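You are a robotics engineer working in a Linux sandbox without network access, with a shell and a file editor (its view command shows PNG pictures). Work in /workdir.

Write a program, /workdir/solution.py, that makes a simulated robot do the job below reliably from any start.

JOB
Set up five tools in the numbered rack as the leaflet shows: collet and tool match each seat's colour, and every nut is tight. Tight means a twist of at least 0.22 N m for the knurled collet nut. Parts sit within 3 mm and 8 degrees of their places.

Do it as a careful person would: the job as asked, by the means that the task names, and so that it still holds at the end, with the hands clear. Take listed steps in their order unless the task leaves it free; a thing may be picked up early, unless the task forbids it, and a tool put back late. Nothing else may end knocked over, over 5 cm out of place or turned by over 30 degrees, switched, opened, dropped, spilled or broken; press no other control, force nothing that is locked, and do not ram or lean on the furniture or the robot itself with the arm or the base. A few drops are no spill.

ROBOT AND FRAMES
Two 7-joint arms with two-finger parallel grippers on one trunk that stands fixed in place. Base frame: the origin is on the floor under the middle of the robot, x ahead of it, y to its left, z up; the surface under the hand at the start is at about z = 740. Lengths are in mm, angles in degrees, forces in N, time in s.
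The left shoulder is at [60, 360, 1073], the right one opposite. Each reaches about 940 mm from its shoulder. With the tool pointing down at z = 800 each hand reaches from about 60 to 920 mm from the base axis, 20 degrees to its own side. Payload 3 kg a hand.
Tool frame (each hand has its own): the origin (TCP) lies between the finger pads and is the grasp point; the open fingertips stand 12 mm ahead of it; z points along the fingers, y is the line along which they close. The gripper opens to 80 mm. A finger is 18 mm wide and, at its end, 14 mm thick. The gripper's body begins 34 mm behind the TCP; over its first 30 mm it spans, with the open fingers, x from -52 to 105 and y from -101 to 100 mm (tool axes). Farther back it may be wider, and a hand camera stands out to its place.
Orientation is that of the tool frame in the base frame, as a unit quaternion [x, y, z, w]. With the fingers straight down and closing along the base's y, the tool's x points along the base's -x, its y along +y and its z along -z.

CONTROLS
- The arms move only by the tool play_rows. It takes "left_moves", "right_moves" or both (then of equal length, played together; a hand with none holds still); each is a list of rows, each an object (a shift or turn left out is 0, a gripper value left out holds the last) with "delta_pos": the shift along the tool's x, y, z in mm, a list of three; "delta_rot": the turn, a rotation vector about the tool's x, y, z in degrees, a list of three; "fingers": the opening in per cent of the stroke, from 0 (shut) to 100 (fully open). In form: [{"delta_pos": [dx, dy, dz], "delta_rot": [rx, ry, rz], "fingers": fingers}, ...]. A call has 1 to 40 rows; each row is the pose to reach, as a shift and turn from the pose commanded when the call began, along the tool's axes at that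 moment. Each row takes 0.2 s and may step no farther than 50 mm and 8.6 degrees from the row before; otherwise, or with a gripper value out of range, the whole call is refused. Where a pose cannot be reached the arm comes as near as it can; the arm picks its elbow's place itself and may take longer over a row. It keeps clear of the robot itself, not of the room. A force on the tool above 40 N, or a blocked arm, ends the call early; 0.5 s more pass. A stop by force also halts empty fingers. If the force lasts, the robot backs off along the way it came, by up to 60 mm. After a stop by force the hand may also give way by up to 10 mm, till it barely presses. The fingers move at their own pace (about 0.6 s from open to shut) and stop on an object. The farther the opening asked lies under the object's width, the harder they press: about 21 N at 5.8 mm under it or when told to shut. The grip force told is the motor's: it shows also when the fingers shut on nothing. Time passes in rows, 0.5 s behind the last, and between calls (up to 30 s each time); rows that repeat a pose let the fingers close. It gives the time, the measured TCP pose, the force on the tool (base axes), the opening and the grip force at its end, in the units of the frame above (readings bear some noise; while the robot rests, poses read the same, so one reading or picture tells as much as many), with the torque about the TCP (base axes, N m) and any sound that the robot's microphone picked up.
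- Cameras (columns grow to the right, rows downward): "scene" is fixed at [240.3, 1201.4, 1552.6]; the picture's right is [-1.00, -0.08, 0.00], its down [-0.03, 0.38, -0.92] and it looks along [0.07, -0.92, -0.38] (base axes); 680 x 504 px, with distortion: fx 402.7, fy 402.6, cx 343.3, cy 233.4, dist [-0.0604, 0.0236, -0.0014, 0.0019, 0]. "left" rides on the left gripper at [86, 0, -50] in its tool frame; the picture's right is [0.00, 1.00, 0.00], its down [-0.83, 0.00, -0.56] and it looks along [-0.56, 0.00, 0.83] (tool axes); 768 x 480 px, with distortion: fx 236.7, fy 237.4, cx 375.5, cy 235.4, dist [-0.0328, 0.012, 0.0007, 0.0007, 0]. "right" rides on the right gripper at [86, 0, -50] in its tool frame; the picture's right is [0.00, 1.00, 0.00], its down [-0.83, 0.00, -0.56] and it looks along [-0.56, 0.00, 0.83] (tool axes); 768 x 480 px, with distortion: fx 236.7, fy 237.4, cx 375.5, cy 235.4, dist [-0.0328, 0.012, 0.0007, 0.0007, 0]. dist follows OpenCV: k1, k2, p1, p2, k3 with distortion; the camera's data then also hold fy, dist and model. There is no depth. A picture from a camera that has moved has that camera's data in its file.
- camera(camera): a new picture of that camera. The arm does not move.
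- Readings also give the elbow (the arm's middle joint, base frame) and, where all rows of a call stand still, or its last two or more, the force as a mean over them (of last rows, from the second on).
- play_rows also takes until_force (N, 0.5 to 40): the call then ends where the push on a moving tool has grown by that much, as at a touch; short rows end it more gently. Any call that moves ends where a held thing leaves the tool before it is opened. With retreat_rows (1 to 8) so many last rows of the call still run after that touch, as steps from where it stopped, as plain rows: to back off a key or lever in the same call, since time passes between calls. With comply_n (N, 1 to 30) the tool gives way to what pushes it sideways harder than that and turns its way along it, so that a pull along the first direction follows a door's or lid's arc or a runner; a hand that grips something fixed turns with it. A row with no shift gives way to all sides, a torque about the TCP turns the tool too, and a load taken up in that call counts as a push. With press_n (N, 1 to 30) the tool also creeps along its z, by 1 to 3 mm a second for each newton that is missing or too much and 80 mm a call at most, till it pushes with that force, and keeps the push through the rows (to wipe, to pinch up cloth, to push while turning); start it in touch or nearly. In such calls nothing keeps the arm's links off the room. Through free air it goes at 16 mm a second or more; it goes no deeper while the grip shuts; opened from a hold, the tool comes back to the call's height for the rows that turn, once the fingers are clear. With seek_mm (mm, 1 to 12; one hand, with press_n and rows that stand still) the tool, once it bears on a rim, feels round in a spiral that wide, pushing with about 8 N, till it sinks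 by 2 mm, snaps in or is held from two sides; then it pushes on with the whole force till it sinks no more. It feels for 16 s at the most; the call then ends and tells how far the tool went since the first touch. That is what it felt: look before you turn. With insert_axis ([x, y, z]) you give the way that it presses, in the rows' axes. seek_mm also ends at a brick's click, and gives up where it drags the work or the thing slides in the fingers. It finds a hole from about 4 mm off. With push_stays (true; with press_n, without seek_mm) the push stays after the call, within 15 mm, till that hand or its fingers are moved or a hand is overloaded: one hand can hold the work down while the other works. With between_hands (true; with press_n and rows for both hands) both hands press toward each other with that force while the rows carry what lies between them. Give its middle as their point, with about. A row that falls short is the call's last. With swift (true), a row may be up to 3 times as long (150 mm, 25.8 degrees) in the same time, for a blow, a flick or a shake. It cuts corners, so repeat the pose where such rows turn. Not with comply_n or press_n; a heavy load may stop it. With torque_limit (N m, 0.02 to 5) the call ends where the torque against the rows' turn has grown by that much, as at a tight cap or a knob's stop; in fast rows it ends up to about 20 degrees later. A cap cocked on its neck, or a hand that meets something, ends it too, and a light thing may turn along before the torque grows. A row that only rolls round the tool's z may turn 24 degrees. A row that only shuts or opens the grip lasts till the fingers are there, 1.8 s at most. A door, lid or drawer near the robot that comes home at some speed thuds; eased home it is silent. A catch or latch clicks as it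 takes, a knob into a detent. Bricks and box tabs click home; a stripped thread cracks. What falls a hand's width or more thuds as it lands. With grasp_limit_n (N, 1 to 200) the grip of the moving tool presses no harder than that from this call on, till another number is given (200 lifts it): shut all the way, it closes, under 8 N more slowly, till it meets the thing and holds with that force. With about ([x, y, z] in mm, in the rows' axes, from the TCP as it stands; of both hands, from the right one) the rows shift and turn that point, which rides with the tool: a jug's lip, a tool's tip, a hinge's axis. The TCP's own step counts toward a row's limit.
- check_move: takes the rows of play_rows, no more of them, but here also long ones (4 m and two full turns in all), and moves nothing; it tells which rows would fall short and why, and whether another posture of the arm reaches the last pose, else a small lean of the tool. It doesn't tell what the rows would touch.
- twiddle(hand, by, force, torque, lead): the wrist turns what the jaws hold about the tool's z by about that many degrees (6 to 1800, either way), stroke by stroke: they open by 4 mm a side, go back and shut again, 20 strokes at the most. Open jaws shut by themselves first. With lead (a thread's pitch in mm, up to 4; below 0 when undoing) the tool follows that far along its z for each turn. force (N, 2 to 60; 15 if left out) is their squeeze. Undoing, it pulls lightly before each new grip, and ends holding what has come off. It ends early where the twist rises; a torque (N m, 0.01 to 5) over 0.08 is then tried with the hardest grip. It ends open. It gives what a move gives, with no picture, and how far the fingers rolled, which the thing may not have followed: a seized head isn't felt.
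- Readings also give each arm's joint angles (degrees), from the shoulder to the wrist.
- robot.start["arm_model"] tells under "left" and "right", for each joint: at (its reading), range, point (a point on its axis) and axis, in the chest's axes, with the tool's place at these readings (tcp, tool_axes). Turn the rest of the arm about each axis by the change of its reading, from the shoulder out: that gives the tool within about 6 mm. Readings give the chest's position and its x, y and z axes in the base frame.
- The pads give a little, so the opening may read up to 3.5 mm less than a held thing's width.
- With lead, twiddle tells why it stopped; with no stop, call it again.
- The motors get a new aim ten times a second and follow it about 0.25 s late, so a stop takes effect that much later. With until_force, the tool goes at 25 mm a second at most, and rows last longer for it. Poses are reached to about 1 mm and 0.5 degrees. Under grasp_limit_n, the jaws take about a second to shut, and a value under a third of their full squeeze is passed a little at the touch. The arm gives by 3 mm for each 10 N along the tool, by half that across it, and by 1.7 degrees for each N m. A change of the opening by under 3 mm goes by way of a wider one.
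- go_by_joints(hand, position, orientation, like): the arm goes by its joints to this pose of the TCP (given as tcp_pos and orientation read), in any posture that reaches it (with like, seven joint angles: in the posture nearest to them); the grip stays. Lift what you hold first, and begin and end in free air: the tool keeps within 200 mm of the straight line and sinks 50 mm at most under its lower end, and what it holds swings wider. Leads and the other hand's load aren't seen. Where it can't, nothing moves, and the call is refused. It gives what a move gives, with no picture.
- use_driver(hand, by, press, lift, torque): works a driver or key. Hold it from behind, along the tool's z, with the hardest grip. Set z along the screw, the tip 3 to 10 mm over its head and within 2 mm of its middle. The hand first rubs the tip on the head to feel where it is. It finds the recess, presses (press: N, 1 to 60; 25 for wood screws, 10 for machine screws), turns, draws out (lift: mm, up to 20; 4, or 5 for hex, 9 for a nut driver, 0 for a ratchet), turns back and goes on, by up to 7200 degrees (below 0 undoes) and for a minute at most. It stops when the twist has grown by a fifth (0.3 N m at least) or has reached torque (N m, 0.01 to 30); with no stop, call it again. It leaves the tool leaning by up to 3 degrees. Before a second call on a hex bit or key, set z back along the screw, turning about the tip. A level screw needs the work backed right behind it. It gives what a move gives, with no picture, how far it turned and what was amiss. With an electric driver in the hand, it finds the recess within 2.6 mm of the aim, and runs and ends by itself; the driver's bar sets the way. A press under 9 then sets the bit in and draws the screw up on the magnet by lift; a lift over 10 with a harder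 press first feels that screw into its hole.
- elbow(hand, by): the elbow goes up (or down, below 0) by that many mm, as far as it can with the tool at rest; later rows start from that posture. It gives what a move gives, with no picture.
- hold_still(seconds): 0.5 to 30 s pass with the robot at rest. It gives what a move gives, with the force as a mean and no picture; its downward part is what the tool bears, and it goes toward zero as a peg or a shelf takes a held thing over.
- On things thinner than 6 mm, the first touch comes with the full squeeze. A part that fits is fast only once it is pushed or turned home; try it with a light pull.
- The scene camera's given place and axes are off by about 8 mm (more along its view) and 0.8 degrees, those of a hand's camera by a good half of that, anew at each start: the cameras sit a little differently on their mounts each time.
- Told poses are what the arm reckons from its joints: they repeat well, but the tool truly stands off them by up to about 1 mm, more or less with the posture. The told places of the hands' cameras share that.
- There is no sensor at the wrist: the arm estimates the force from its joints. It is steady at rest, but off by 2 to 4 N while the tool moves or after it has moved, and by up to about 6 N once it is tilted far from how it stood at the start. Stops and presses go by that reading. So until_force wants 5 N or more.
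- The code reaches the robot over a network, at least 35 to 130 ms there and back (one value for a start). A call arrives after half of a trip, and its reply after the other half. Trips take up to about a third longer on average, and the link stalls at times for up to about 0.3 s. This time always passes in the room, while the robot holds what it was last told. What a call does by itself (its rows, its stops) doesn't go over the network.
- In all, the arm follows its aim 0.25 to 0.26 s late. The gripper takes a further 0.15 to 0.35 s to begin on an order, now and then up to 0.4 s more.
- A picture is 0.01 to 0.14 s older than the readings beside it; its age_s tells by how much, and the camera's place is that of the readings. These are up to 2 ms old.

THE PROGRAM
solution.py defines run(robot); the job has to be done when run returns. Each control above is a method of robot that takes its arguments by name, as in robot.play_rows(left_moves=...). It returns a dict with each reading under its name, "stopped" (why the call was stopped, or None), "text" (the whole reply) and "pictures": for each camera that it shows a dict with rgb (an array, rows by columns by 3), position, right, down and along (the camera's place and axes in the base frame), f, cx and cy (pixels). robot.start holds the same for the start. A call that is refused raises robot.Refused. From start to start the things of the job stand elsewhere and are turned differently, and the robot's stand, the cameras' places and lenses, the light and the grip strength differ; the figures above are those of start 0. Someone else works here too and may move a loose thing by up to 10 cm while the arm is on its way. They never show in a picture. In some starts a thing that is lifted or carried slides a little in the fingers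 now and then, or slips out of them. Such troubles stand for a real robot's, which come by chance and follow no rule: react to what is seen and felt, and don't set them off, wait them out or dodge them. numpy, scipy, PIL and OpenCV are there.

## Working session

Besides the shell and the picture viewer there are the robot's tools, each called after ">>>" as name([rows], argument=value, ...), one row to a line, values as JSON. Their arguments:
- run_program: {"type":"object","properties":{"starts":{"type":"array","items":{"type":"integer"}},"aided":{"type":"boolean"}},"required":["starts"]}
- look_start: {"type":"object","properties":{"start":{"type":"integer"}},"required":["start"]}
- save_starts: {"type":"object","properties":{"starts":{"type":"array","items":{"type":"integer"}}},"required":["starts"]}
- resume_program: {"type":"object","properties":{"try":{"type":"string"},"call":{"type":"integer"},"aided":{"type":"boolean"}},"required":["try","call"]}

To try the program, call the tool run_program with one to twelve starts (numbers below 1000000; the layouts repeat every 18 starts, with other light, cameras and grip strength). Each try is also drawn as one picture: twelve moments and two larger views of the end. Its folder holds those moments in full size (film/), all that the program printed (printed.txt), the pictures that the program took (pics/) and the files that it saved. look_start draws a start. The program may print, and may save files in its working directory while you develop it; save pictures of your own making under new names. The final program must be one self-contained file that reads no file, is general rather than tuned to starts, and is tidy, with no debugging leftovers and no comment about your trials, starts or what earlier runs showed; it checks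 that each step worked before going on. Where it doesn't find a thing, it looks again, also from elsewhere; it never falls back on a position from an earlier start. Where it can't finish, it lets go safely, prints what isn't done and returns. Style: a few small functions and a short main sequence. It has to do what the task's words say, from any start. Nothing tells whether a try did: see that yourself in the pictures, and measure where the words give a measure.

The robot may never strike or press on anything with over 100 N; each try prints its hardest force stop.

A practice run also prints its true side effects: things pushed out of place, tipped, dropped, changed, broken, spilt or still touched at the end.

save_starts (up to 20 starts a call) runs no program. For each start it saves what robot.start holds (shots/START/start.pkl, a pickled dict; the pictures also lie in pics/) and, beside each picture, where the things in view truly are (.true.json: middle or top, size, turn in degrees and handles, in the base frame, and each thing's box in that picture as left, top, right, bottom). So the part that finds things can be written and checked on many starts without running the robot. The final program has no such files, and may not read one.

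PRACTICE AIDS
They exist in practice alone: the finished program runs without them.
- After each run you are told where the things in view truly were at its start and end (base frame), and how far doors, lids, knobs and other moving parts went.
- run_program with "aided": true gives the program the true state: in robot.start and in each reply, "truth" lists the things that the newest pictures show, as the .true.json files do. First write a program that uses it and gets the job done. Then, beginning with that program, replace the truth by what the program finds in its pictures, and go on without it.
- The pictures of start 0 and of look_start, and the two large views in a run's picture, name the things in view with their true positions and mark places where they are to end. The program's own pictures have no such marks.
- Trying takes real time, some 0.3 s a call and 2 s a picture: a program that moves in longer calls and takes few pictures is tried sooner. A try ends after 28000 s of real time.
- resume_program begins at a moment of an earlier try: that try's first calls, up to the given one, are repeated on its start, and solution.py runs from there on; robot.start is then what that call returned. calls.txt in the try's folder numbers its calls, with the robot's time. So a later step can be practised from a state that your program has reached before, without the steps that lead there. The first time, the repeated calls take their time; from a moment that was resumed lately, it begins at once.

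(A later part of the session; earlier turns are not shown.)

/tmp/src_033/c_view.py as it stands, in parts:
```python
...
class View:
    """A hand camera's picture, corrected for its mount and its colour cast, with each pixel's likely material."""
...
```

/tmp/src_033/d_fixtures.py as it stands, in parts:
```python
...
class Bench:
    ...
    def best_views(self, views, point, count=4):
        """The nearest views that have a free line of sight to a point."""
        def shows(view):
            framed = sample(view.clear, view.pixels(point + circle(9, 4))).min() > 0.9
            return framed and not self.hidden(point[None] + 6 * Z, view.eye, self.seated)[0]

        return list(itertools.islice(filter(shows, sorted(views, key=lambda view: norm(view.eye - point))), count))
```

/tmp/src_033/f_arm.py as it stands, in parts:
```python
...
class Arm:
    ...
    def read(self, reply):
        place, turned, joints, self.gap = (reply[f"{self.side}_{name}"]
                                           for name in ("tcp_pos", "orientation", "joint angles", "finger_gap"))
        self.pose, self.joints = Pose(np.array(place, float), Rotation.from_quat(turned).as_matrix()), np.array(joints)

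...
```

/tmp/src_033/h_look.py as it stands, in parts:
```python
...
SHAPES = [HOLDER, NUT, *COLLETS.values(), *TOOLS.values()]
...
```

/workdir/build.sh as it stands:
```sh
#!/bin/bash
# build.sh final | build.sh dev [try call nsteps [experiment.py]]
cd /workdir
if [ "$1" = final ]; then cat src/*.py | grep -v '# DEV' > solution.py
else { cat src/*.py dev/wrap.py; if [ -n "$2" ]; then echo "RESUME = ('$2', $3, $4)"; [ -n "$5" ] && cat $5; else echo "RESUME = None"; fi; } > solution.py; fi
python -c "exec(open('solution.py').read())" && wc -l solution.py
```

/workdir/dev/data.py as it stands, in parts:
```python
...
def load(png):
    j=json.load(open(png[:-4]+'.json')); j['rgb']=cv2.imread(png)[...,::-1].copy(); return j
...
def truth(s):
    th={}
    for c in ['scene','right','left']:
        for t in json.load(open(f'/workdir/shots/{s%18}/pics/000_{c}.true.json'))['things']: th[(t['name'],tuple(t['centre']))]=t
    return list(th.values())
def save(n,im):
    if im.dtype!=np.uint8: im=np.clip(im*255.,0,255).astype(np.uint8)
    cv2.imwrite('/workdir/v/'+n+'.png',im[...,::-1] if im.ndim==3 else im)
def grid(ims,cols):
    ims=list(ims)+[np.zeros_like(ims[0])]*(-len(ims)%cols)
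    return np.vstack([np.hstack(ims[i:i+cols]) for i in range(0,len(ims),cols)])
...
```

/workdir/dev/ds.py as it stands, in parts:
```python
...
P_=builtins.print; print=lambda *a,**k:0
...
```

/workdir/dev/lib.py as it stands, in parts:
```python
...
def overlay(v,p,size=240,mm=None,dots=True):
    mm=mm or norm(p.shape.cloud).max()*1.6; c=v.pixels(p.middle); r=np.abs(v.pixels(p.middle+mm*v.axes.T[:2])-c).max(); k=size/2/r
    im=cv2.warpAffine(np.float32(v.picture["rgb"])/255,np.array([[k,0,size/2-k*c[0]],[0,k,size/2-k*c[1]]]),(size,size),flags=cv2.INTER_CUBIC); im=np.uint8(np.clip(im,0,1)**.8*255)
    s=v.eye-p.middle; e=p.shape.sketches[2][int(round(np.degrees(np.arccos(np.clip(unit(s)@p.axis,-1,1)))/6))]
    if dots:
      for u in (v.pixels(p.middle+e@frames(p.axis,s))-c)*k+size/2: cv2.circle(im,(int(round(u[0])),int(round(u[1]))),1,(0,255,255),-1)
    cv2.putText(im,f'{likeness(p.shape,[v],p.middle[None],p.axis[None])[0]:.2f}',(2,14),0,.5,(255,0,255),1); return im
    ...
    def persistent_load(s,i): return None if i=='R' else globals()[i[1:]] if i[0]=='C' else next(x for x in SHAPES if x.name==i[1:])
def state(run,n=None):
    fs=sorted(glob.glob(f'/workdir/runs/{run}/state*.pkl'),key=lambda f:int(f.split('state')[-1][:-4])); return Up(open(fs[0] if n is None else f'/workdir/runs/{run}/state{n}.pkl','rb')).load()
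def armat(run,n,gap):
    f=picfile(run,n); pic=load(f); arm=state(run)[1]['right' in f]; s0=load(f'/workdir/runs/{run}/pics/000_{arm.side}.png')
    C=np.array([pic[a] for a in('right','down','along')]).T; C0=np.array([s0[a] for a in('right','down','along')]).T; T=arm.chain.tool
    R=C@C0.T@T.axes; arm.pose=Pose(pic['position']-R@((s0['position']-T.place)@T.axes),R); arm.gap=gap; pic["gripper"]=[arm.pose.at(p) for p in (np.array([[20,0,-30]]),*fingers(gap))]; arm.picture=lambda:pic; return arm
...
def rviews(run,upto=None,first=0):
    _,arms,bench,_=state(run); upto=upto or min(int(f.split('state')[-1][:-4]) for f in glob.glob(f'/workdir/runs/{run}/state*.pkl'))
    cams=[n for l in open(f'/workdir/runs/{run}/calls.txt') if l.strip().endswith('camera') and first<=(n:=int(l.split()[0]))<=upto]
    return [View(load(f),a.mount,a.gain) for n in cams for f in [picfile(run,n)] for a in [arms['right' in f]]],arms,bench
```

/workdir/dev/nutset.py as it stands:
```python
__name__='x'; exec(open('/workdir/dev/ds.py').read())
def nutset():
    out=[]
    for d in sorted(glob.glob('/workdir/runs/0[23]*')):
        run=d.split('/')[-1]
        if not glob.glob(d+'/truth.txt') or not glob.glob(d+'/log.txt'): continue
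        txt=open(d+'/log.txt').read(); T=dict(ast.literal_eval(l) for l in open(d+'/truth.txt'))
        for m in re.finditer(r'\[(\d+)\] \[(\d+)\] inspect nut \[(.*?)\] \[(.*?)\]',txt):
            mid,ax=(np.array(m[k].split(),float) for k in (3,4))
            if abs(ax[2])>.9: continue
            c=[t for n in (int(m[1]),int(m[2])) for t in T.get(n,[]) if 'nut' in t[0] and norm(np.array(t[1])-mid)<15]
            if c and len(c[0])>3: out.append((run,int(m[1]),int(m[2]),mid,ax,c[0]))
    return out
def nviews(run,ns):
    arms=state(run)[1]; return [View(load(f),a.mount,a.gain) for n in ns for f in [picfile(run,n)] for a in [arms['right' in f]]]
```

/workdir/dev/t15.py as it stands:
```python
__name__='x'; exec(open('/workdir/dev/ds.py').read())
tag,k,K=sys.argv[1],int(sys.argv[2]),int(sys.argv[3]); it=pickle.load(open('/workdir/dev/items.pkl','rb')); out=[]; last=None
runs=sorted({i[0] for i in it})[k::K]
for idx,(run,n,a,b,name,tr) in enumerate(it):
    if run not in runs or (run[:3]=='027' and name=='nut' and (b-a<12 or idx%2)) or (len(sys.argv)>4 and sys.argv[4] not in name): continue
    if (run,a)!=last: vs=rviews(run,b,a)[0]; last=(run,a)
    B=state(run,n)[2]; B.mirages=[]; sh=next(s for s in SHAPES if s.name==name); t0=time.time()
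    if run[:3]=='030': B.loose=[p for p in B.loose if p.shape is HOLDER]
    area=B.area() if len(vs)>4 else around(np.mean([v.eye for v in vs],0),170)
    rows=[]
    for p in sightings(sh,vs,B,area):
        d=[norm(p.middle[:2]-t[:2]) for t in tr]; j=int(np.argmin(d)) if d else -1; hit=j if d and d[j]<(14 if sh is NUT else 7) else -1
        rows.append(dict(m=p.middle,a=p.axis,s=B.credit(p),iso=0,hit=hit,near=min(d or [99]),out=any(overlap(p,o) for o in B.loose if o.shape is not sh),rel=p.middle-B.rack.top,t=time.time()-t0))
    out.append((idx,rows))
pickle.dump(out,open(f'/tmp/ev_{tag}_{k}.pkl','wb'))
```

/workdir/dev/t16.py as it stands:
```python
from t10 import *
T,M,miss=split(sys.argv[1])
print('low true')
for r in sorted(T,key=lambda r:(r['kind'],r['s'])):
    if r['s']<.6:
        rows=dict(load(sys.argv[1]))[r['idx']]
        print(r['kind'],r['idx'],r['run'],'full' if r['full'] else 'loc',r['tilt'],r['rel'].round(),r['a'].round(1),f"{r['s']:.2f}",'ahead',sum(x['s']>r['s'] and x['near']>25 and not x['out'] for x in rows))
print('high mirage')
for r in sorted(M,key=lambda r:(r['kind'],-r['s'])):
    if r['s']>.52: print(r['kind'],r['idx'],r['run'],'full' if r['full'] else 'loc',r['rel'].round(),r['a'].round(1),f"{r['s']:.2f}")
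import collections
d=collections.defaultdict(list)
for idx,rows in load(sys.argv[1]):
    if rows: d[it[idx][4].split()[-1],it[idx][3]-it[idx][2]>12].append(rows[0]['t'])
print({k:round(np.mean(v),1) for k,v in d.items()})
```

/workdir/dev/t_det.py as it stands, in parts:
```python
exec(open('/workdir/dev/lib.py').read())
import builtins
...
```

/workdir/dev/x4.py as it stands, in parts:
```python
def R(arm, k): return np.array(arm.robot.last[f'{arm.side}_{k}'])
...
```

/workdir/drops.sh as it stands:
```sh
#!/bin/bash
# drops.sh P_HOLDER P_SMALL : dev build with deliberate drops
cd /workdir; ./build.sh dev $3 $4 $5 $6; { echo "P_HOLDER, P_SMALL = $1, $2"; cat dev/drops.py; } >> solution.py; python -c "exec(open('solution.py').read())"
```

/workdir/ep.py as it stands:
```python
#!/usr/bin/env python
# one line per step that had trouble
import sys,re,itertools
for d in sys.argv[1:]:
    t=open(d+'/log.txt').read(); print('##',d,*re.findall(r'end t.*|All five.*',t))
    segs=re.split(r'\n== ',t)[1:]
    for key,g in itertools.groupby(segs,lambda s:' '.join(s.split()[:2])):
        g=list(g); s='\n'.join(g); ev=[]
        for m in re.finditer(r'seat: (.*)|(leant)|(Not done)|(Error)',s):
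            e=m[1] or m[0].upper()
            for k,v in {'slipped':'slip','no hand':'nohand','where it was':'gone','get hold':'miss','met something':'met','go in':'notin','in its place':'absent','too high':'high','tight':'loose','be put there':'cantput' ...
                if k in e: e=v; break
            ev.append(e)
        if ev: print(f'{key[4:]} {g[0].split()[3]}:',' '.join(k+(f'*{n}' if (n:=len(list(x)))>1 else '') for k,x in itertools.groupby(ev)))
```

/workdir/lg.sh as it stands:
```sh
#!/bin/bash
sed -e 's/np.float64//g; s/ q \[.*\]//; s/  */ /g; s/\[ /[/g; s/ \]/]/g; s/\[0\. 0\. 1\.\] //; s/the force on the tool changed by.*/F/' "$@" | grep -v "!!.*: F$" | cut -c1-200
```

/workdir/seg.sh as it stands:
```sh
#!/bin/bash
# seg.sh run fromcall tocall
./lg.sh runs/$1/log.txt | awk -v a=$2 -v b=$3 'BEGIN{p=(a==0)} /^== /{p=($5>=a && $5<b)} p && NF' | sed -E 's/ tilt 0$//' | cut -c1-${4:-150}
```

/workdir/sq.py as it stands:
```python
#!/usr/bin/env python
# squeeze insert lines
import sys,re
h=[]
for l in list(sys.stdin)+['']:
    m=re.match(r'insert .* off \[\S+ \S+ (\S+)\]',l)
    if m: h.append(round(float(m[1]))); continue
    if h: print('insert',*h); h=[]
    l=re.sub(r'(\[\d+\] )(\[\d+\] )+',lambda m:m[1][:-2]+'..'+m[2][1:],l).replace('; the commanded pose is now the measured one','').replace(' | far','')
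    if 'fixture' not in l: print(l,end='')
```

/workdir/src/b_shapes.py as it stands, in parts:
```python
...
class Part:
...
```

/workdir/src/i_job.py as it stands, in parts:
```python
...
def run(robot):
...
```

```bash
cd /workdir && python - <<'E'
s=open('dev/lib.py').read()
s=s.replace("""    return [View(load(f),a.mount,a.gain) for n in cams""","""    if glob.glob(f'/workdir/runs/{run}/truth.txt'): cams=[n for l in open(f'/workdir/runs/{run}/truth.txt') if first<=(n:=int(l[1:l.index(',')]))<=upto]
    return [View(load(f),a.mount,a.gain) for n in cams""")
s=s.replace("def state(run,n=None):","def state(run,n=None):\n    r=state0(run,n)\n    for a in r[1]: a.balks=getattr(a,'balks',[])\n    return r\ndef state0(run,n=None):")
open('dev/lib.py','w').write(s)
s=open('dev/t15.py').read()
s=s.replace("    if run[:3]=='030': B.loose","    if globals().get('fr')!=run: fr=run; fv=rviews(run)[0]\n    B.first_views=fv; B.laid_out=state(run)[2].loose\n    if run[:3]=='030': B.loose")
open('dev/t15.py','w').write(s)
E
cd dev; (OMP_NUM_THREADS=1 timeout 560 python t15.py tl 0 2 tool & OMP_NUM_THREADS=1 timeout 560 python t15.py tl 1 2 tool; wait); python t16.py tl
```

```text
low true
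tool 43 030_start76 full 90 [  0. -48.   5.] [0.5 0.9 0.1] 0.50 ahead 3
tool 162 027_start62 loc 4 [  24. -302.  -30.] [0. 0. 1.] 0.57 ahead 0
tool 49 030_start76 full 90 [  3. -47.   8.] [0.  1.  0.1] 0.59 ahead 2
white tool 197 028_start57 full 90 [ -25. -111.    6.] [1.  0.2 0. ] 0.55 ahead 0
white tool 194 028_start57 full 90 [ -18. -111.    5.] [ 1.   0.2 -0. ] 0.58 ahead 0
white tool 193 028_start57 loc 90 [ -18. -111.    6.] [ 1.   0.2 -0. ] 0.59 ahead 0
white tool 198 028_start57 full 90 [ -26. -112.    6.] [ 1.   0.2 -0. ] 0.59 ahead 0
high mirage
tool 115 027_start59 full [-225.  112.  -58.] [0.9 0.4 0.3] 0.68
tool 79 027_start57 full [-36. -49.  38.] [0. 0. 1.] 0.66
tool 170 027_start63 full [-109.   51.  -68.] [-1.   0.2 -0. ] 0.56
tool 163 027_start62 full [-253. -454.  -42.] [-0.6 -0.4  0.7] 0.53
tool 163 027_start62 full [-262. -454.  -42.] [-0.5 -0.4  0.8] 0.53
white tool 184 027_start65 loc [ 175. -303.  -30.] [0. 0. 1.] 0.56
white tool 185 027_start65 full [-99. -24. -65.] [ 0.4 -0.9  0. ] 0.53
{('tool', True): np.float64(15.9), ('tool', False): np.float64(7.1)}
```

```bash
cd /workdir/dev && python - <<'E'
exec(open('/workdir/dev/nutset.py').read())
it=pickle.load(open('items.pkl','rb')); R=dict(sum((pickle.load(open(f'/tmp/ev_tl_{k}.pkl','rb')) for k in (0,1)),[]))
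ims=[]
for idx in (115,79):
    run,n,a,b,name,tr=it[idx]; P_(it[idx],[(r['m'],round(r['s'],2)) for r in R[idx][:4]]); r=max((r for r in R[idx] if r['near']>25),key=lambda r:r['s'])
    p=Part(next(s for s in SHAPES if s.name==name),r['m'],r['a']); vs=state(run,n)[2].best_views(rviews(run,b,a)[0],p.middle,5)
    ims+=[overlay(v,p,240) for v in vs]
save('a',grid(ims,5))
E
```

```text
('027_start59', 895, 906, 933, 'red tool', [(630, 97, 0)]) [(array([404.31,  60.69, 753.57]), np.float64(0.68)), (array([404.73,  77.18, 777.5 ]), np.float64(0.46)), (array([612.82, 117.61, 840.36]), np.float64(0.42))]
('027_start57', 1242, 1253, 1280, 'blue tool', [(580, -124, 0)]) [(array([ 544.02, -100.42,  849.5 ]), np.float64(0.66)), (array([467.64, -49.69, 777.5 ]), np.float64(0.46)), (array([666.38, 295.79, 849.5 ]), np.float64(0.41))]
```

View /workdir/v/a.png

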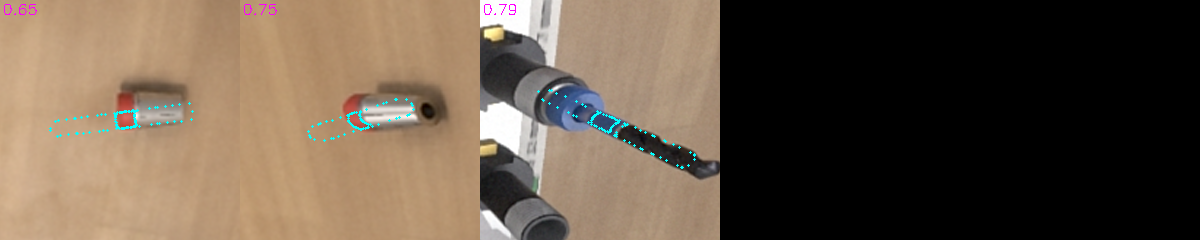

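```bash
cd /workdir && ./drops.sh 0.2 0.45 && echo "def tighten(arms, nut): pass" >> solution.py && rm -rf /tmp/src_038 && cp -r src /tmp/src_038
```

```text
1761 solution.py
```

>>> run_program(starts=[84,85,86,87,88,89], aided=true)

```text
start 84: the program ran to its end; ended at 3082 s after 1678 calls; force stops 0; side effects: none; picture: runs/038_start84/film.png
truly, at the start (base frame, mm): tool holder middle [371.0, -26.0, 762.0], turned -124.0 degrees; red collet middle [462.0, -128.0, 756.0], turned 105.0 degrees; red banded ball mill middle [655.0, -351.0, 781.0], turned -90.0 degrees; tool holder middle [431.0, 69.0, 762.0], turned -122.0 degrees; yellow collet middle [878.0, -374.0, 756.0], turned 172.0 degrees; yellow banded spot drill middle [607.0, -351.0, 781.0], turned -90.0 degrees; tool holder middle [688.0, 84.0, 760.0], turned -139.0 degrees; green collet middle [748.0, -227.0, 756.0], turned -50.0 degrees; green banded chamfer mill middle [703.0, -351.0, 781.0], turned -90.0 degrees; tool holder middle [800.0, 111.0, 761.0], turned 3.0 degrees; blue collet middle [672.0, -70.0, 756.0], turned -4.0 degrees; blue banded twist drill middle [751.0, -351.0, 781.0], turned -90.0 degrees; tool holder middle [530.0, 364.0, 762.0], turned -169.0 degrees; white collet middle [667.0, -420.0, 756.0], turned 174.0 degrees; white banded end mill middle [559.0, -351.0, 781.0], turned -90.0 degrees; knurled collet nut middle [316.0, -215.0, 752.0], turned -155.0 degrees
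truly, at the end (base frame, mm): tool holder middle [580.0, 98.0, 807.0], turned -89.0 degrees; red collet middle [580.0, 98.0, 862.0], turned 30.0 degrees; red banded ball mill middle [580.0, 97.0, 883.0], turned 85.0 degrees; tool holder middle [580.0, -198.0, 807.0], turned -89.0 degrees; yellow collet middle [580.0, 24.0, 862.0], turned -15.0 degrees; yellow banded spot drill middle [580.0, 23.0, 883.0], turned 27.0 degrees; tool holder middle [580.0, -50.0, 807.0], turned -89.0 degrees; green collet middle [540.0, -76.0, 753.0], turned 100.0 degrees; green banded chamfer mill middle [703.0, -351.0, 781.0], turned -90.0 degrees; tool holder middle [580.0, 24.0, 807.0], turned 91.0 degrees; blue collet middle [580.0, -124.0, 862.0], turned -51.0 degrees; blue banded twist drill middle [580.0, -124.0, 883.0], turned -89.0 degrees; tool holder middle [580.0, -124.0, 807.0], turned 90.0 degrees; white banded end mill middle [580.0, -199.0, 883.0], turned -26.0 degrees; knurled collet nut middle [316.0, -215.0, 752.0], turned -155.0 degrees; knurled collet nut middle [580.0, -124.0, 874.0], turned 35.0 degrees

start 85: the program ran to its end; ended at 2293 s after 1115 calls; force stops 0; side effects: none; picture: runs/038_start85/film.png
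truly, at the start (base frame, mm): tool holder middle [684.0, 302.0, 760.0], turned 0.0 degrees; red collet middle [722.0, 80.0, 756.0], turned 77.0 degrees; red banded ball mill middle [655.0, -201.0, 781.0], turned -90.0 degrees; tool holder middle [868.0, 418.0, 762.0], turned 44.0 degrees; yellow collet middle [725.0, -60.0, 756.0], turned 134.0 degrees; yellow banded spot drill middle [607.0, -201.0, 781.0], turned -90.0 degrees; tool holder middle [373.0, 350.0, 762.0], turned -9.0 degrees; green collet middle [501.0, 90.0, 756.0], turned 67.0 degrees; green banded chamfer mill middle [703.0, -201.0, 781.0], turned -90.0 degrees; tool holder middle [711.0, 211.0, 762.0], turned -168.0 degrees; blue collet middle [494.0, -16.0, 756.0], turned 130.0 degrees; blue banded twist drill middle [751.0, -201.0, 781.0], turned -90.0 degrees; tool holder middle [483.0, 279.0, 762.0], turned 93.0 degrees; white collet middle [524.0, -224.0, 756.0], turned 159.0 degrees; white banded end mill middle [559.0, -201.0, 781.0], turned -90.0 degrees; knurled collet nut middle [835.0, -211.0, 752.0], turned -95.0 degrees
truly, at the end (base frame, mm): tool holder middle [579.0, 174.0, 807.0], turned -90.0 degrees; tool holder middle [579.0, 26.0, 807.0], turned 91.0 degrees; tool holder middle [580.0, -47.0, 807.0], turned -89.0 degrees; tool holder middle [580.0, 249.0, 807.0], turned -91.0 degrees; blue banded twist drill middle [580.0, 26.0, 883.0], turned -92.0 degrees; tool holder middle [580.0, 100.0, 807.0], turned 90.0 degrees; white banded end mill middle [580.0, -47.0, 883.0], turned 66.0 degrees; knurled collet nut middle [580.0, 249.0, 874.0], turned -5.0 degrees; knurled collet nut middle [579.0, 26.0, 874.0], turned -10.0 degrees; knurled collet nut middle [580.0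, -47.0, 874.0], turned -161.0 degrees; pillar middle [555.0, 614.0, 772.0], turned -90.0 degrees; pillar middle [555.0, 566.0, 772.0], turned -90.0 degrees; wire guide middle [555.0, 680.0, 761.0], turned -90.0 degrees; wire guide middle [555.0, 740.0, 761.0], turned -90.0 degrees

start 86: the program ran to its end; ended at 2320 s after 1159 calls; force stops 0; side effects: none; picture: runs/038_start86/film.png
truly, at the start (base frame, mm): tool holder middle [730.0, 176.0, 760.0], turned -4.0 degrees; red collet middle [807.0, -219.0, 756.0], turned 15.0 degrees; red banded ball mill middle [655.0, -251.0, 781.0], turned -90.0 degrees; tool holder middle [446.0, 150.0, 762.0], turned 5.0 degrees; yellow collet middle [691.0, 87.0, 756.0], turned -178.0 degrees; yellow banded spot drill middle [607.0, -251.0, 781.0], turned -90.0 degrees; tool holder middle [822.0, 362.0, 762.0], turned 77.0 degrees; green collet middle [884.0, -327.0, 756.0], turned -83.0 degrees; green banded chamfer mill middle [703.0, -251.0, 781.0], turned -90.0 degrees; tool holder middle [449.0, 450.0, 762.0], turned 113.0 degrees; blue collet middle [457.0, -420.0, 756.0], turned -133.0 degrees; blue banded twist drill middle [751.0, -251.0, 781.0], turned -90.0 degrees; tool holder middle [412.0, 258.0, 762.0], turned 80.0 degrees; white collet middle [442.0, -370.0, 756.0], turned -167.0 degrees; white banded end mill middle [559.0, -251.0, 781.0], turned -90.0 degrees; knurled collet nut middle [422.0, -304.0, 752.0], turned 111.0 degrees
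truly, at the end (base frame, mm): tool holder middle [580.0, -24.0, 807.0], turned -91.0 degrees; red collet middle [579.0, 198.0, 862.0], turned 16.0 degrees; red banded ball mill middle [579.0, 198.0, 883.0], turned 50.0 degrees; tool holder middle [580.0, 124.0, 807.0], turned -89.0 degrees; yellow collet middle [579.0, 124.0, 862.0], turned -177.0 degrees; yellow banded spot drill middle [579.0, 124.0, 883.0], turned -89.0 degrees; tool holder middle [579.0, 198.0, 807.0], turned -90.0 degrees; green banded chamfer mill middle [579.0, 50.0, 883.0], turned -94.0 degrees; tool holder middle [580.0, 50.0, 807.0], turned -89.0 degrees; blue banded twist drill middle [580.0, -24.0, 883.0], turned -90.0 degrees; tool holder middle [580.0, -98.0, 807.0], turned 90.0 degrees; white banded end mill middle [580.0, -97.0, 883.0], turned -91.0 degrees; knurled collet nut middle [580.0, 50.0, 874.0], turned 112.0 degrees; knurled collet nut middle [580.0, 124.0, 874.0], turned -50.0 degrees; knurled collet nut middle [580.0, -24.0, 874.0], turned -69.0 degrees; knurled collet nut middle [580.0, -98.0, 874.0], turned -34.0 degrees

start 87: the program ran to its end; ended at 2897 s after 1450 calls; force stops 0; side effects: none; picture: runs/038_start87/film.png
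truly, at the start (base frame, mm): tool holder middle [859.0, 349.0, 760.0], turned -78.0 degrees; red collet middle [755.0, -423.0, 756.0], turned 60.0 degrees; red banded ball mill middle [705.0, -301.0, 781.0], turned -90.0 degrees; tool holder middle [513.0, 337.0, 762.0], turned 1.0 degrees; yellow collet middle [836.0, -193.0, 756.0], turned 48.0 degrees; yellow banded spot drill middle [657.0, -301.0, 781.0], turned -90.0 degrees; tool holder middle [804.0, 104.0, 762.0], turned -72.0 degrees; green collet middle [540.0, -23.0, 756.0], turned 23.0 degrees; green banded chamfer mill middle [753.0, -301.0, 781.0], turned -90.0 degrees; tool holder middle [558.0, 215.0, 762.0], turned -66.0 degrees; blue collet middle [729.0, -20.0, 756.0], turned -123.0 degrees; blue banded twist drill middle [801.0, -301.0, 781.0], turned -90.0 degrees; tool holder middle [540.0, 142.0, 762.0], turned -177.0 degrees; white collet middle [488.0, 52.0, 756.0], turned 55.0 degrees; white banded end mill middle [609.0, -301.0, 781.0], turned -90.0 degrees; knurled collet nut middle [474.0, -178.0, 752.0], turned 101.0 degrees
truly, at the end (base frame, mm): tool holder middle [630.0, -74.0, 807.0], turned -89.0 degrees; red collet middle [630.0, 147.0, 862.0], turned 179.0 degrees; red banded ball mill middle [630.0, 147.0, 883.0], turned -9.0 degrees; tool holder middle [630.0, 73.0, 807.0], turned -91.0 degrees; yellow collet middle [630.0, 74.0, 862.0], turned -105.0 degrees; yellow banded spot drill middle [630.0, 73.0, 883.0], turned 47.0 degrees; tool holder middle [630.0, 0.0, 807.0], turned -90.0 degrees; green banded chamfer mill middle [629.0, -1.0, 883.0], turned -101.0 degrees; tool holder middle [630.0, 148.0, 807.0], turned -91.0 degrees; blue banded twist drill middle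 [630.0, -74.0, 883.0], turned 38.0 degrees; tool holder middle [630.0, -148.0, 807.0], turned -91.0 degrees; white banded end mill middle [629.0, -148.0, 883.0], turned -90.0 degrees; knurled collet nut middle [630.0, -148.0, 874.0], turned 101.0 degrees; knurled collet nut middle [630.0, -74.0, 874.0], turned -107.0 degrees; knurled collet nut middle [630.0, 148.0, 874.0], turned 79.0 degrees; knurled collet nut middle [630.0, 73.0, 874.0], turned -9.0 degrees

start 88: the program ran to its end; ended at 1827 s after 848 calls; force stops 0; side effects: none; picture: runs/038_start88/film.png
truly, at the start (base frame, mm): tool holder middle [680.0, 341.0, 761.0], turned -141.0 degrees; red collet middle [661.0, 95.0, 756.0], turned 136.0 degrees; red banded ball mill middle [655.0, -151.0, 781.0], turned -90.0 degrees; tool holder middle [482.0, 119.0, 762.0], turned -171.0 degrees; yellow collet middle [666.0, 28.0, 756.0], turned 110.0 degrees; yellow banded spot drill middle [607.0, -151.0, 781.0], turned -90.0 degrees; tool holder middle [462.0, 334.0, 762.0], turned 94.0 degrees; green collet middle [605.0, -207.0, 756.0], turned -142.0 degrees; green banded chamfer mill middle [703.0, -151.0, 781.0], turned -90.0 degrees; tool holder middle [735.0, 228.0, 762.0], turned -31.0 degrees; blue banded twist drill middle [751.0, -151.0, 781.0], turned -90.0 degrees; tool holder middle [841.0, 496.0, 762.0], turned 19.0 degrees; white collet middle [793.0, -125.0, 756.0], turned -49.0 degrees; white banded end mill middle [559.0, -151.0, 781.0], turned -90.0 degrees; knurled collet nut middle [426.0, -40.0, 752.0], turned 100.0 degrees; knurled collet nut middle [508.0, -353.0, 752.0], turned 134.0 degrees
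truly, at the end (base frame, mm): tool holder middle [579.0, 2.0, 807.0], turned -90.0 degrees; tool holder middle [580.0, 76.0, 807.0], turned 90.0 degrees; tool holder middle [580.0, 150.0, 807.0], turned 90.0 degrees; white collet middle [666.0, -27.0, 749.0], turned 81.0 degrees; white banded end mill middle [580.0, 2.0, 883.0], turned -90.0 degrees; knurled collet nut middle [580.0, 76.0, 874.0], turned 135.0 degrees; knurled collet nut middle [580.0, 224.0, 874.0], turned -54.0 degrees; knurled collet nut middle [579.0, 2.0, 874.0], turned 83.0 degrees; pillar middle [555.0, 616.0, 772.0], turned -90.0 degrees; pillar middle [555.0, 664.0, 772.0], turned -90.0 degrees; wire guide middle [555.0, 730.0, 761.0], turned -90.0 degrees; wire guide middle [555.0, 790.0, 761.0], turned -90.0 degrees

start 89: the program ran to its end; ended at 2702 s after 1372 calls; force stops 0; side effects: tl tool2 on the floor; picture: runs/038_start89/film.png
truly, at the start (base frame, mm): tool holder middle [754.0, -7.0, 761.0], turned 86.0 degrees; red collet middle [631.0, -507.0, 756.0], turned -59.0 degrees; red banded ball mill middle [705.0, -301.0, 781.0], turned -90.0 degrees; tool holder middle [879.0, 370.0, 762.0], turned -112.0 degrees; yellow collet middle [475.0, -306.0, 756.0], turned 132.0 degrees; yellow banded spot drill middle [657.0, -301.0, 781.0], turned -90.0 degrees; tool holder middle [403.0, 304.0, 762.0], turned 52.0 degrees; green collet middle [522.0, -453.0, 756.0], turned 145.0 degrees; green banded chamfer mill middle [753.0, -301.0, 781.0], turned -90.0 degrees; tool holder middle [683.0, 430.0, 761.0], turned 99.0 degrees; blue collet middle [781.0, -442.0, 756.0], turned -150.0 degrees; blue banded twist drill middle [801.0, -301.0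, 781.0], turned -90.0 degrees; tool holder middle [525.0, 44.0, 762.0], turned -82.0 degrees; white collet middle [544.0, -230.0, 756.0], turned 9.0 degrees; white banded end mill middle [609.0, -301.0, 781.0], turned -90.0 degrees; knurled collet nut middle [854.0, -401.0, 752.0], turned -65.0 degrees
truly, at the end (base frame, mm): tool holder middle [630.0, 74.0, 807.0], turned 89.0 degrees; red collet middle [629.0, 147.0, 862.0], turned -60.0 degrees; tool holder middle [629.0, 148.0, 807.0], turned -89.0 degrees; yellow collet middle [630.0, 73.0, 862.0], turned 133.0 degrees; tool holder middle [630.0, -148.0, 807.0], turned 89.0 degrees; green collet middle [630.0, -1.0, 862.0], turned 145.0 degrees; green banded chamfer mill middle [58.0, -623.0, 6.0], turned 93.0 degrees; tool holder middle [630.0, -74.0, 807.0], turned 91.0 degrees; blue banded twist drill middle [630.0, -73.0, 883.0], turned -91.0 degrees; tool holder middle [630.0, 0.0, 807.0], turned -89.0 degrees; white banded end mill middle [630.0, -148.0, 883.0], turned -90.0 degrees; knurled collet nut middle [630.0, -74.0, 874.0], turned -66.0 degrees; knurled collet nut middle [450.0, -86.0, 752.0], turned 121.0 degrees; knurled collet nut middle [630.0, -148.0, 874.0], turned -81.0 degrees; knurled collet nut middle [630.0, 74.0, 874.0], turned -161.0 degrees; pillar middle [539.0, 488.0, 747.0], turned -148.0 degrees
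```

```bash
cd /workdir; ./ep.py runs/038_*
```

```text
## runs/038_start84 All five tools are set up and their nuts are tight. end t 3082 real 4285 cpu 470
holder white 54: reach slip
holder yellow 203: slip
collet white 325: slip
collet blue 371: slip
collet green 439: slip*2 nopick*2 NOT DONE
collet yellow 969: slip*2
collet red 1131: slip
tool white 1238: slip*2
tool yellow 1330: slip*3
tool red 1459: slip
nut white 1540: slip*2
nut yellow 1622: slip
## runs/038_start85 All five tools are set up and their nuts are tight. end t 2293 real 3274 cpu 379
holder blue 84: slip reach
collet white 306: slip
tool white 420: slip
tool blue 495: slip
tool green 539: slip
tool yellow 616: slip
nut white 678: slip
nut red 768: slip miss*2 slip
## runs/038_start86 All five tools are set up and their nuts are tight. end t 2320 real 2945 cpu 247
holder white 54: slip
holder blue 119: slip
collet white 292: miss slip
collet blue 388: slip
collet green 430: slip
collet red 492: slip
tool green 571: slip gone
tool red 794: slip gone*4
nut yellow 1099: slip
## runs/038_start87 All five tools are set up and their nuts are tight. end t 2897 real 3870 cpu 400
holder white 54: slip
holder red 255: gone
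collet blue 322: slip miss*15
collet yellow 888: slip
collet red 958: slip
tool blue 1047: slip
tool green 1122: slip
tool yellow 1173: slip
tool red 1218: slip*2
nut blue 1337: slip
nut green 1377: slip
nut red 1409: slip
## runs/038_start88 All five tools are set up and their nuts are tight. end t 1827 real 2468 cpu 256
collet white 271: slip miss met*2 gone
collet blue 375: met*2
collet yellow 439: slip
collet red 480: slip
tool blue 567: slip
nut white 639: slip*2
nut yellow 736: gone
nut red 777: miss
## runs/038_start89 All five tools are set up and their nuts are tight. end t 2702 real 3545 cpu 494
holder yellow 160: miss slip*4
collet white 360: slip
collet blue 402: slip
tool green 536: slip cantput the fingers can't get at the green tool nopick the fingers can't get at the green tool slip the fingers can't get at the green tool NOT DONE
tool yellow 1144: slip
tool red 1188: slip
nut white 1262: slip
nut blue 1301: slip
```

```bash
cd /workdir && ./seg.sh 038_start88 0 1 200 | tail -24; ./seg.sh 038_start88 271 439 200 | ./sq.py | head -70
```

```text
fixture ((0.7367547750473022), Fixture(top=array([655., -125., 758.]), yaw=(-0.10000000000000031)))
fixture ((0.5912736281752586), Fixture(top=array([644. , 461.5, 812.]), yaw=(-2.220446049250313e-16)))
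fixture ((1.764915395528078), Fixture(top=array([829. , 146.5, 740.]), yaw=(-2.3000000000000003)))
[50] [52] [54] parts 
 red collet [660.71 95.44 756.] 0.91 
 blue tool [751.37 -149.85 781.5] 0.91 
 green collet [604.83 -207.07 756.] 0.90 
 holder [733.67 228.9 763.29] [0.86 -0.51 -0.01] 0.88 
 holder [462.08 333.19 763.08] [-0.07 1. -0.] 0.87 
 white collet [792.56 -124.97 756.] 0.86 
 yellow collet [665.52 28.51 756.] 0.86 
 holder [838.64 497.11 762.96] [0.95 0.32 0.01] 0.83 
 nut [507.57 -352.64 752.] 0.83 
 nut [426.44 -39.13 752.] 0.83 
 white tool [558.78 -149.72 781.5] 0.82 
 holder [679.96 340.73 760.72] [-0.76 0.6 0.24] 0.82 
 nut [623.97 -298.28 752.] 0.82 
 holder [482.13 119.94 763.] [-0.99 -0.16 0.] 0.81 
 green tool [703.34 -149.94 781.5] 0.81 
 yellow tool [606.77 -149.69 781.5] 0.79 
 red tool [654.76 -149.61 781.5] 0.78 
 nut [770.4 -287.34 752.] 0.77 
 nut [675.89 -27.97 752.] 0.77 
 blue collet [357.41 -81.9 756.] 0.73
== fit_collet white call 271 t 570 real 741
[274..276] inspect white collet [793.32 -124.38 756.] 0.85 moved [0.75 0.59 0.] | err [0.3 0.6 0.]
take white collet right width 18+11 gap 17.8 lean 0 skew 0.00 cost 1.3 off [0.45 -0.4 0.3] z [0. 0. -1.]
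DROP white collet [579.3 1.9 915.3]
white seat: the white collet slipped out of the fingers
== fit_collet white call 284 t 596 real 767
top [0.19 -0.6 -5.]
[289..299] hint white collet [650.83 21.04 748.98] [0.3 -0.95 0.07] 0.85 0.85 | err [-0.2 1. -0.] tilt 85
 TRUTH [([651, 20, 749], 85, 38.0)]
[301..303] inspect white collet [650.27 20.58 749.02] [0.3 -0.95 0.07] 0.76 moved [-0.56 -0.47 0.04] | err [-0.7 0.6 0.] tilt 85
take white collet right width 17+29 gap 34.0 lean 80 skew 0.87 cost 13.5 off [0.05 0.39 -0.15] z [-0.33 -0.01 -0.94]
white seat: the fingers did not get hold of the white collet
== fit_collet white call 309 t 660 real 847
top [0.89 -0.2 -5.7]
[316..326] hint white collet [649.7 20.3 749.16] [0.34 -0.94 0.05] 0.79 0.69 | err [-1.3 1.3 0.2] tilt 85
 TRUTH [([651, 19, 749], 85, 35.0)]
[328..330] inspect white collet [649.69 19.83 748.54] [0.32 -0.94 0.13] 0.70 moved [-0.01 -0.47 -0.62] | err [-1.3 0.8 -0.5] tilt 85
[332..334] inspect white collet [649.68 19.83 749.07] [0.32 -0.93 0.17] 0.70 moved [-0.01 -0. 0.53] | err [-1.3 0.8 0.1] tilt 85
dislodge white collet credit 0.60 -0.21849207726652597 left 0 [642.6 55.08 764.54] [-0. -1. 0.] [-0.42 0. -0.91] [-0. -72. 0.]
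[342..352] hint white collet [694.72 -44.36 749.28] [0.27 -0.95 0.18] 0.66 0.66 | err [29.7 -16.4 0.3] tilt 85
 TRUTH [([665, -28, 749], 85, 76.0)]
[354..356] inspect white collet [692.63 -44.19 749.02] [0.27 -0.96 0.07] 0.58 moved [-2.09 0.18 -0.27] | err [27.6 -16.2 0.] tilt 85
white seat: the hand met something on its way to the white collet
== fit_collet white call 360 t 798 real 1021
[362..364] inspect white collet [696.2 -42.47 749.1] [0.29 -0.95 0.05] 0.57 moved [3.57 1.72 0.09] | err [31.2 -14.5 0.1] tilt 85
white seat: the hand met something on its way to the white collet
== fit_collet white call 368 t 813 real 1041
[370..372] inspect white collet [690.14 -40.96 749.1] [0.29 -0.95 0.05] 0.12 moved [-6.06 1.5 0.] | err [25.1 -13. 0.1] tilt 85
white seat: the white collet is not where it was seen
== fit_collet white call 372 t 817 real 1048
top [1.59 0.2 2.1]
== fit_collet blue call 375 t 830 real 1064
[377..379] inspect blue collet [357.52 -81.62 756.] 0.85 moved [0.11 0.28 0.] | err [0.5 1.4 0.]
blue seat: the hand met something on its way to the blue collet
== fit_collet blue call 383 t 840 real 1081
[385..387] inspect blue collet [357.78 -81.49 756.] 0.85 moved [0.26 0.13 0.] | err [-0.2 0.5 0.]
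blue seat: the hand met something on its way to the blue collet
== fit_collet blue call 391 t 852 real 1103
top [0.46 0.5 4.8]
 !! [395] play_rows {'heard': 'thud'}
ease 24.6
top [0.06 -0.3 -4.8]
[404..406] inspect blue collet [357.65 -81.89 756.] 0.86 moved [-0.13 -0.41 0.] | err [-0.4 0.1 0.]
take blue collet right width 18+11 gap 18.0 lean 0 skew 0.00 cost 4.5 off [0.21 0.05 0.1] z [0. 0. -1.]
insert 0
top [-0.24 0.2 0.1]
== fit_collet green call 420 t 920 real 1197
[422..424] inspect green collet [604.75 -206.82 756.] 0.90 moved [-0.08 0.26 0.] | err [-0.2 0.2 0.]
take green collet right width 18+11 gap 18.0 lean 10 skew 0.00 cost 0.9 off [0.92 0.5 -0.37] z [-0.03 0.17 -0.98]
insert -1
top [0.24 -0.3 0.4]
```

```bash
cd /workdir && ./seg.sh 038_start84 439 700 170 | ./sq.py | head -50; echo; ./seg.sh 038_start87 322 470 190 | ./sq.py | head -40
```

```text
== fit_collet green call 439 t 846 real 1064
[441..443] inspect green collet [748.1 -228.12 756.] 0.85 moved [0.15 -1.84 0.] | err [0.1 -1.1 0.]
take green collet right width 18+11 gap 17.6 lean 0 skew 0.00 cost 0.6 off [0.73 -0.07 -0.1] z [0. 0. -1.]
 !! [450] play_rows {'stopped': 'stopped in row 10 (right hand): the held thing left the tool; the commanded pose is now th'}
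green seat: the green collet slipped out of the fingers
== fit_collet green call 451 t 865 real 1088
[453..463] hint green collet [695.07 -139.3 749.22] [-0.59 0.8 0.04] 0.87 0.87 | err [0.1 -0.3 0.2] tilt 85
 TRUTH [([695, -139, 749], 85, -46.0)]
[465..467] inspect green collet [695.74 -139.68 749.45] [-0.59 0.81 0.01] 0.83 moved [0.66 -0.38 0.23] | err [0.7 -0.7 0.4] tilt 85
take green collet right width 32+11 gap 32.0 lean 180 skew 1.00 cost 7.3 off [0.36 -0.28 0.49] z [-0.4 -0.3 -0.87]
[480..490] hint green collet [429.45 -2.75 749.72] [-0.75 0.66 -0.03] 0.88 0.88 | err [0.5 -0.7 0.7] tilt 85
 TRUTH [([429, -2, 749], 85, -127.0)]
[492..494] inspect green collet [428.83 -2.5 749.37] [-0.73 0.68 0.02] 0.85 moved [-0.62 0.24 -0.34] | err [-0.2 -0.5 0.4] tilt 85
take green collet right width 18+11 gap 17.6 lean -65 skew 0.00 cost 6.5 off [-0.35 0.19 -0.3] z [0.31 -0.29 -0.91]
 !! [501] play_rows {'heard': 'thud'}
DROP green collet [562.6 -53.9 923.3]
green seat: the green collet slipped out of the fingers
== fit_collet green call 502 t 944 real 1225
top [-0.03 0.09 -5.3]
 TRUTH [([540, -76, 753], 83, 100.0)]
 TRUTH [([540, -76, 753], 83, 100.0)]
 TRUTH [([540, -76, 753], 83, 100.0)]
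 TRUTH [([540, -76, 753], 83, 100.0)]
 TRUTH [([540, -76, 753], 83, 100.0)]
hint green collet [528.35 -33.24 821.19] [0.98 -0.08 0.17] 0.45 0.45
[699..705] examined
 TRUTH [([540, -76, 753], 83, 100.0)]
 TRUTH [([540, -76, 753], 83, 100.0)]
green seat: no green collet could be picked up

== fit_collet blue call 322 t 629 real 781
[324..326] inspect blue collet [729.53 -19.7 756.] 0.88 moved [0.09 0.64 0.] | err [0.5 0.3 0.]
take blue collet right width 18+11 gap 17.9 lean 0 skew 0.00 cost 0.2 off [0.57 0.6 -0.6] z [0. 0. -1.]
DROP blue collet [677.6 -48.9 908.3]
blue seat: the blue collet slipped out of the fingers
== fit_collet blue call 334 t 649 real 801
[336..346] hint blue collet [701.53 -48.52 749.49] [-0.49 -0.87 0.] 0.83 0.83 | err [0.5 0.5 0.5] tilt 85
 TRUTH [([701, -49, 749], 85, -94.0)]
[348..350] inspect blue collet [701.51 -48.56 749.17] [-0.49 -0.87 0.05] 0.83 moved [-0.03 -0.04 -0.32] | err [0.5 0.4 0.2] tilt 85
take blue collet right width 17+29 gap 34.6 lean -112 skew 0.87 cost 9.2 off [0.37 0.23 -0.15] z [-0.37 -0. -0.93]
blue seat: the fingers did not get hold of the blue collet
== fit_collet blue call 356 t 692 real 849
top [-0.35 -0.11 -5.6]
[362..372] hint blue collet [705.22 -51.05 749.11] [-0.47 -0.88 0.05] 0.89 0.79 | err [0.2 0.9 0.1] tilt 85
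 TRUTH [([705, -52, 749], 85, 164.0)]
[374..376] inspect blue collet [704.77 -51.02 749.08] [-0.46 -0.88 0.06] 0.83 moved [-0.44 0.03 -0.04] | err [-0.2 1. 0.1] tilt 85
take blue collet right width 17+29 gap 34.2 lean -100 skew 0.97 cost 10.5 off [0.6 0.19 -0.03] z [-0.46 0.19 -0.87]
blue seat: the fingers did not get hold of the blue collet
== fit_collet blue call 382 t 749 real 912
[385..395] hint blue collet [706.95 -52.61 749.05] [-0.46 -0.89 0.06] 0.88 0.68 | err [0.9 0.4 0.1] tilt 85
 TRUTH [([706, -53, 749], 85, 161.0)]
[397..399] inspect blue collet [706.47 -52.76 749.01] [-0.44 -0.9 0.07] 0.83 moved [-0.48 -0.15 -0.04] | err [0.5 0.2 0.] tilt 85
take blue collet right width 17+29 gap 34.6 lean -112 skew 0.87 cost 14.2 off [-0.25 -0.43 0.42] z [-0.37 -0.03 -0.93]
blue seat: the fingers did not get hold of the blue collet
== fit_collet blue call 405 t 794 real 968
[408..418] hint blue collet [709.28 -53.38 749.87] [-0.4 -0.91 -0.06] 0.86 0.56 | err [0.3 1.6 0.9] tilt 85
[420..426] examined [709.35 -53.64 750.35] [-0.43 -0.9 -0.1] 0.83 | err [0.3 1.4 1.4] tilt 85
 TRUTH [([709, -55, 749], 85, 159.0)]
[428..430] inspect blue collet [709.17 -54.3 749.15] [-0.42 -0.91 0.05] 0.83 moved [-0.18 -0.66 -1.2] | err [0.2 0.7 0.1] tilt 85
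take blue collet right width 17+29 gap 34.6 lean -112 skew 0.87 cost 18.4 off [0.37 -0.75 0.28] z [-0.37 -0.03 -0.93]
blue seat: the fingers did not get hold of the blue collet
== fit_collet blue call 436 t 856 real 1041
top [0.15 -0.11 -4.7]
[442..452] hint blue collet [707.97 -53.02 749.83] [-0.43 -0.9 -0.05] 0.85 0.45 | err [1. 1. 0.8] tilt 85
[454..460] examined [707.96 -53.16 749.22] [-0.45 -0.89 0.04] 0.81 | err [1. 0.8 0.2] tilt 85
 TRUTH [([707, -54, 749], 85, 160.0)]
[462..464] inspect blue collet [707.85 -53.43 749.06] [-0.45 -0.89 0.06] 0.83 moved [-0.1 -0.28 -0.17] | err [0.9 0.6 0.1] tilt 85
take blue collet right width 17+29 gap 34.2 lean -112 skew 0.97 cost 18.5 off [0.36 0.45 0.5] z [-0.37 0.08 -0.93]
blue seat: the fingers did not get hold of the blue collet
```

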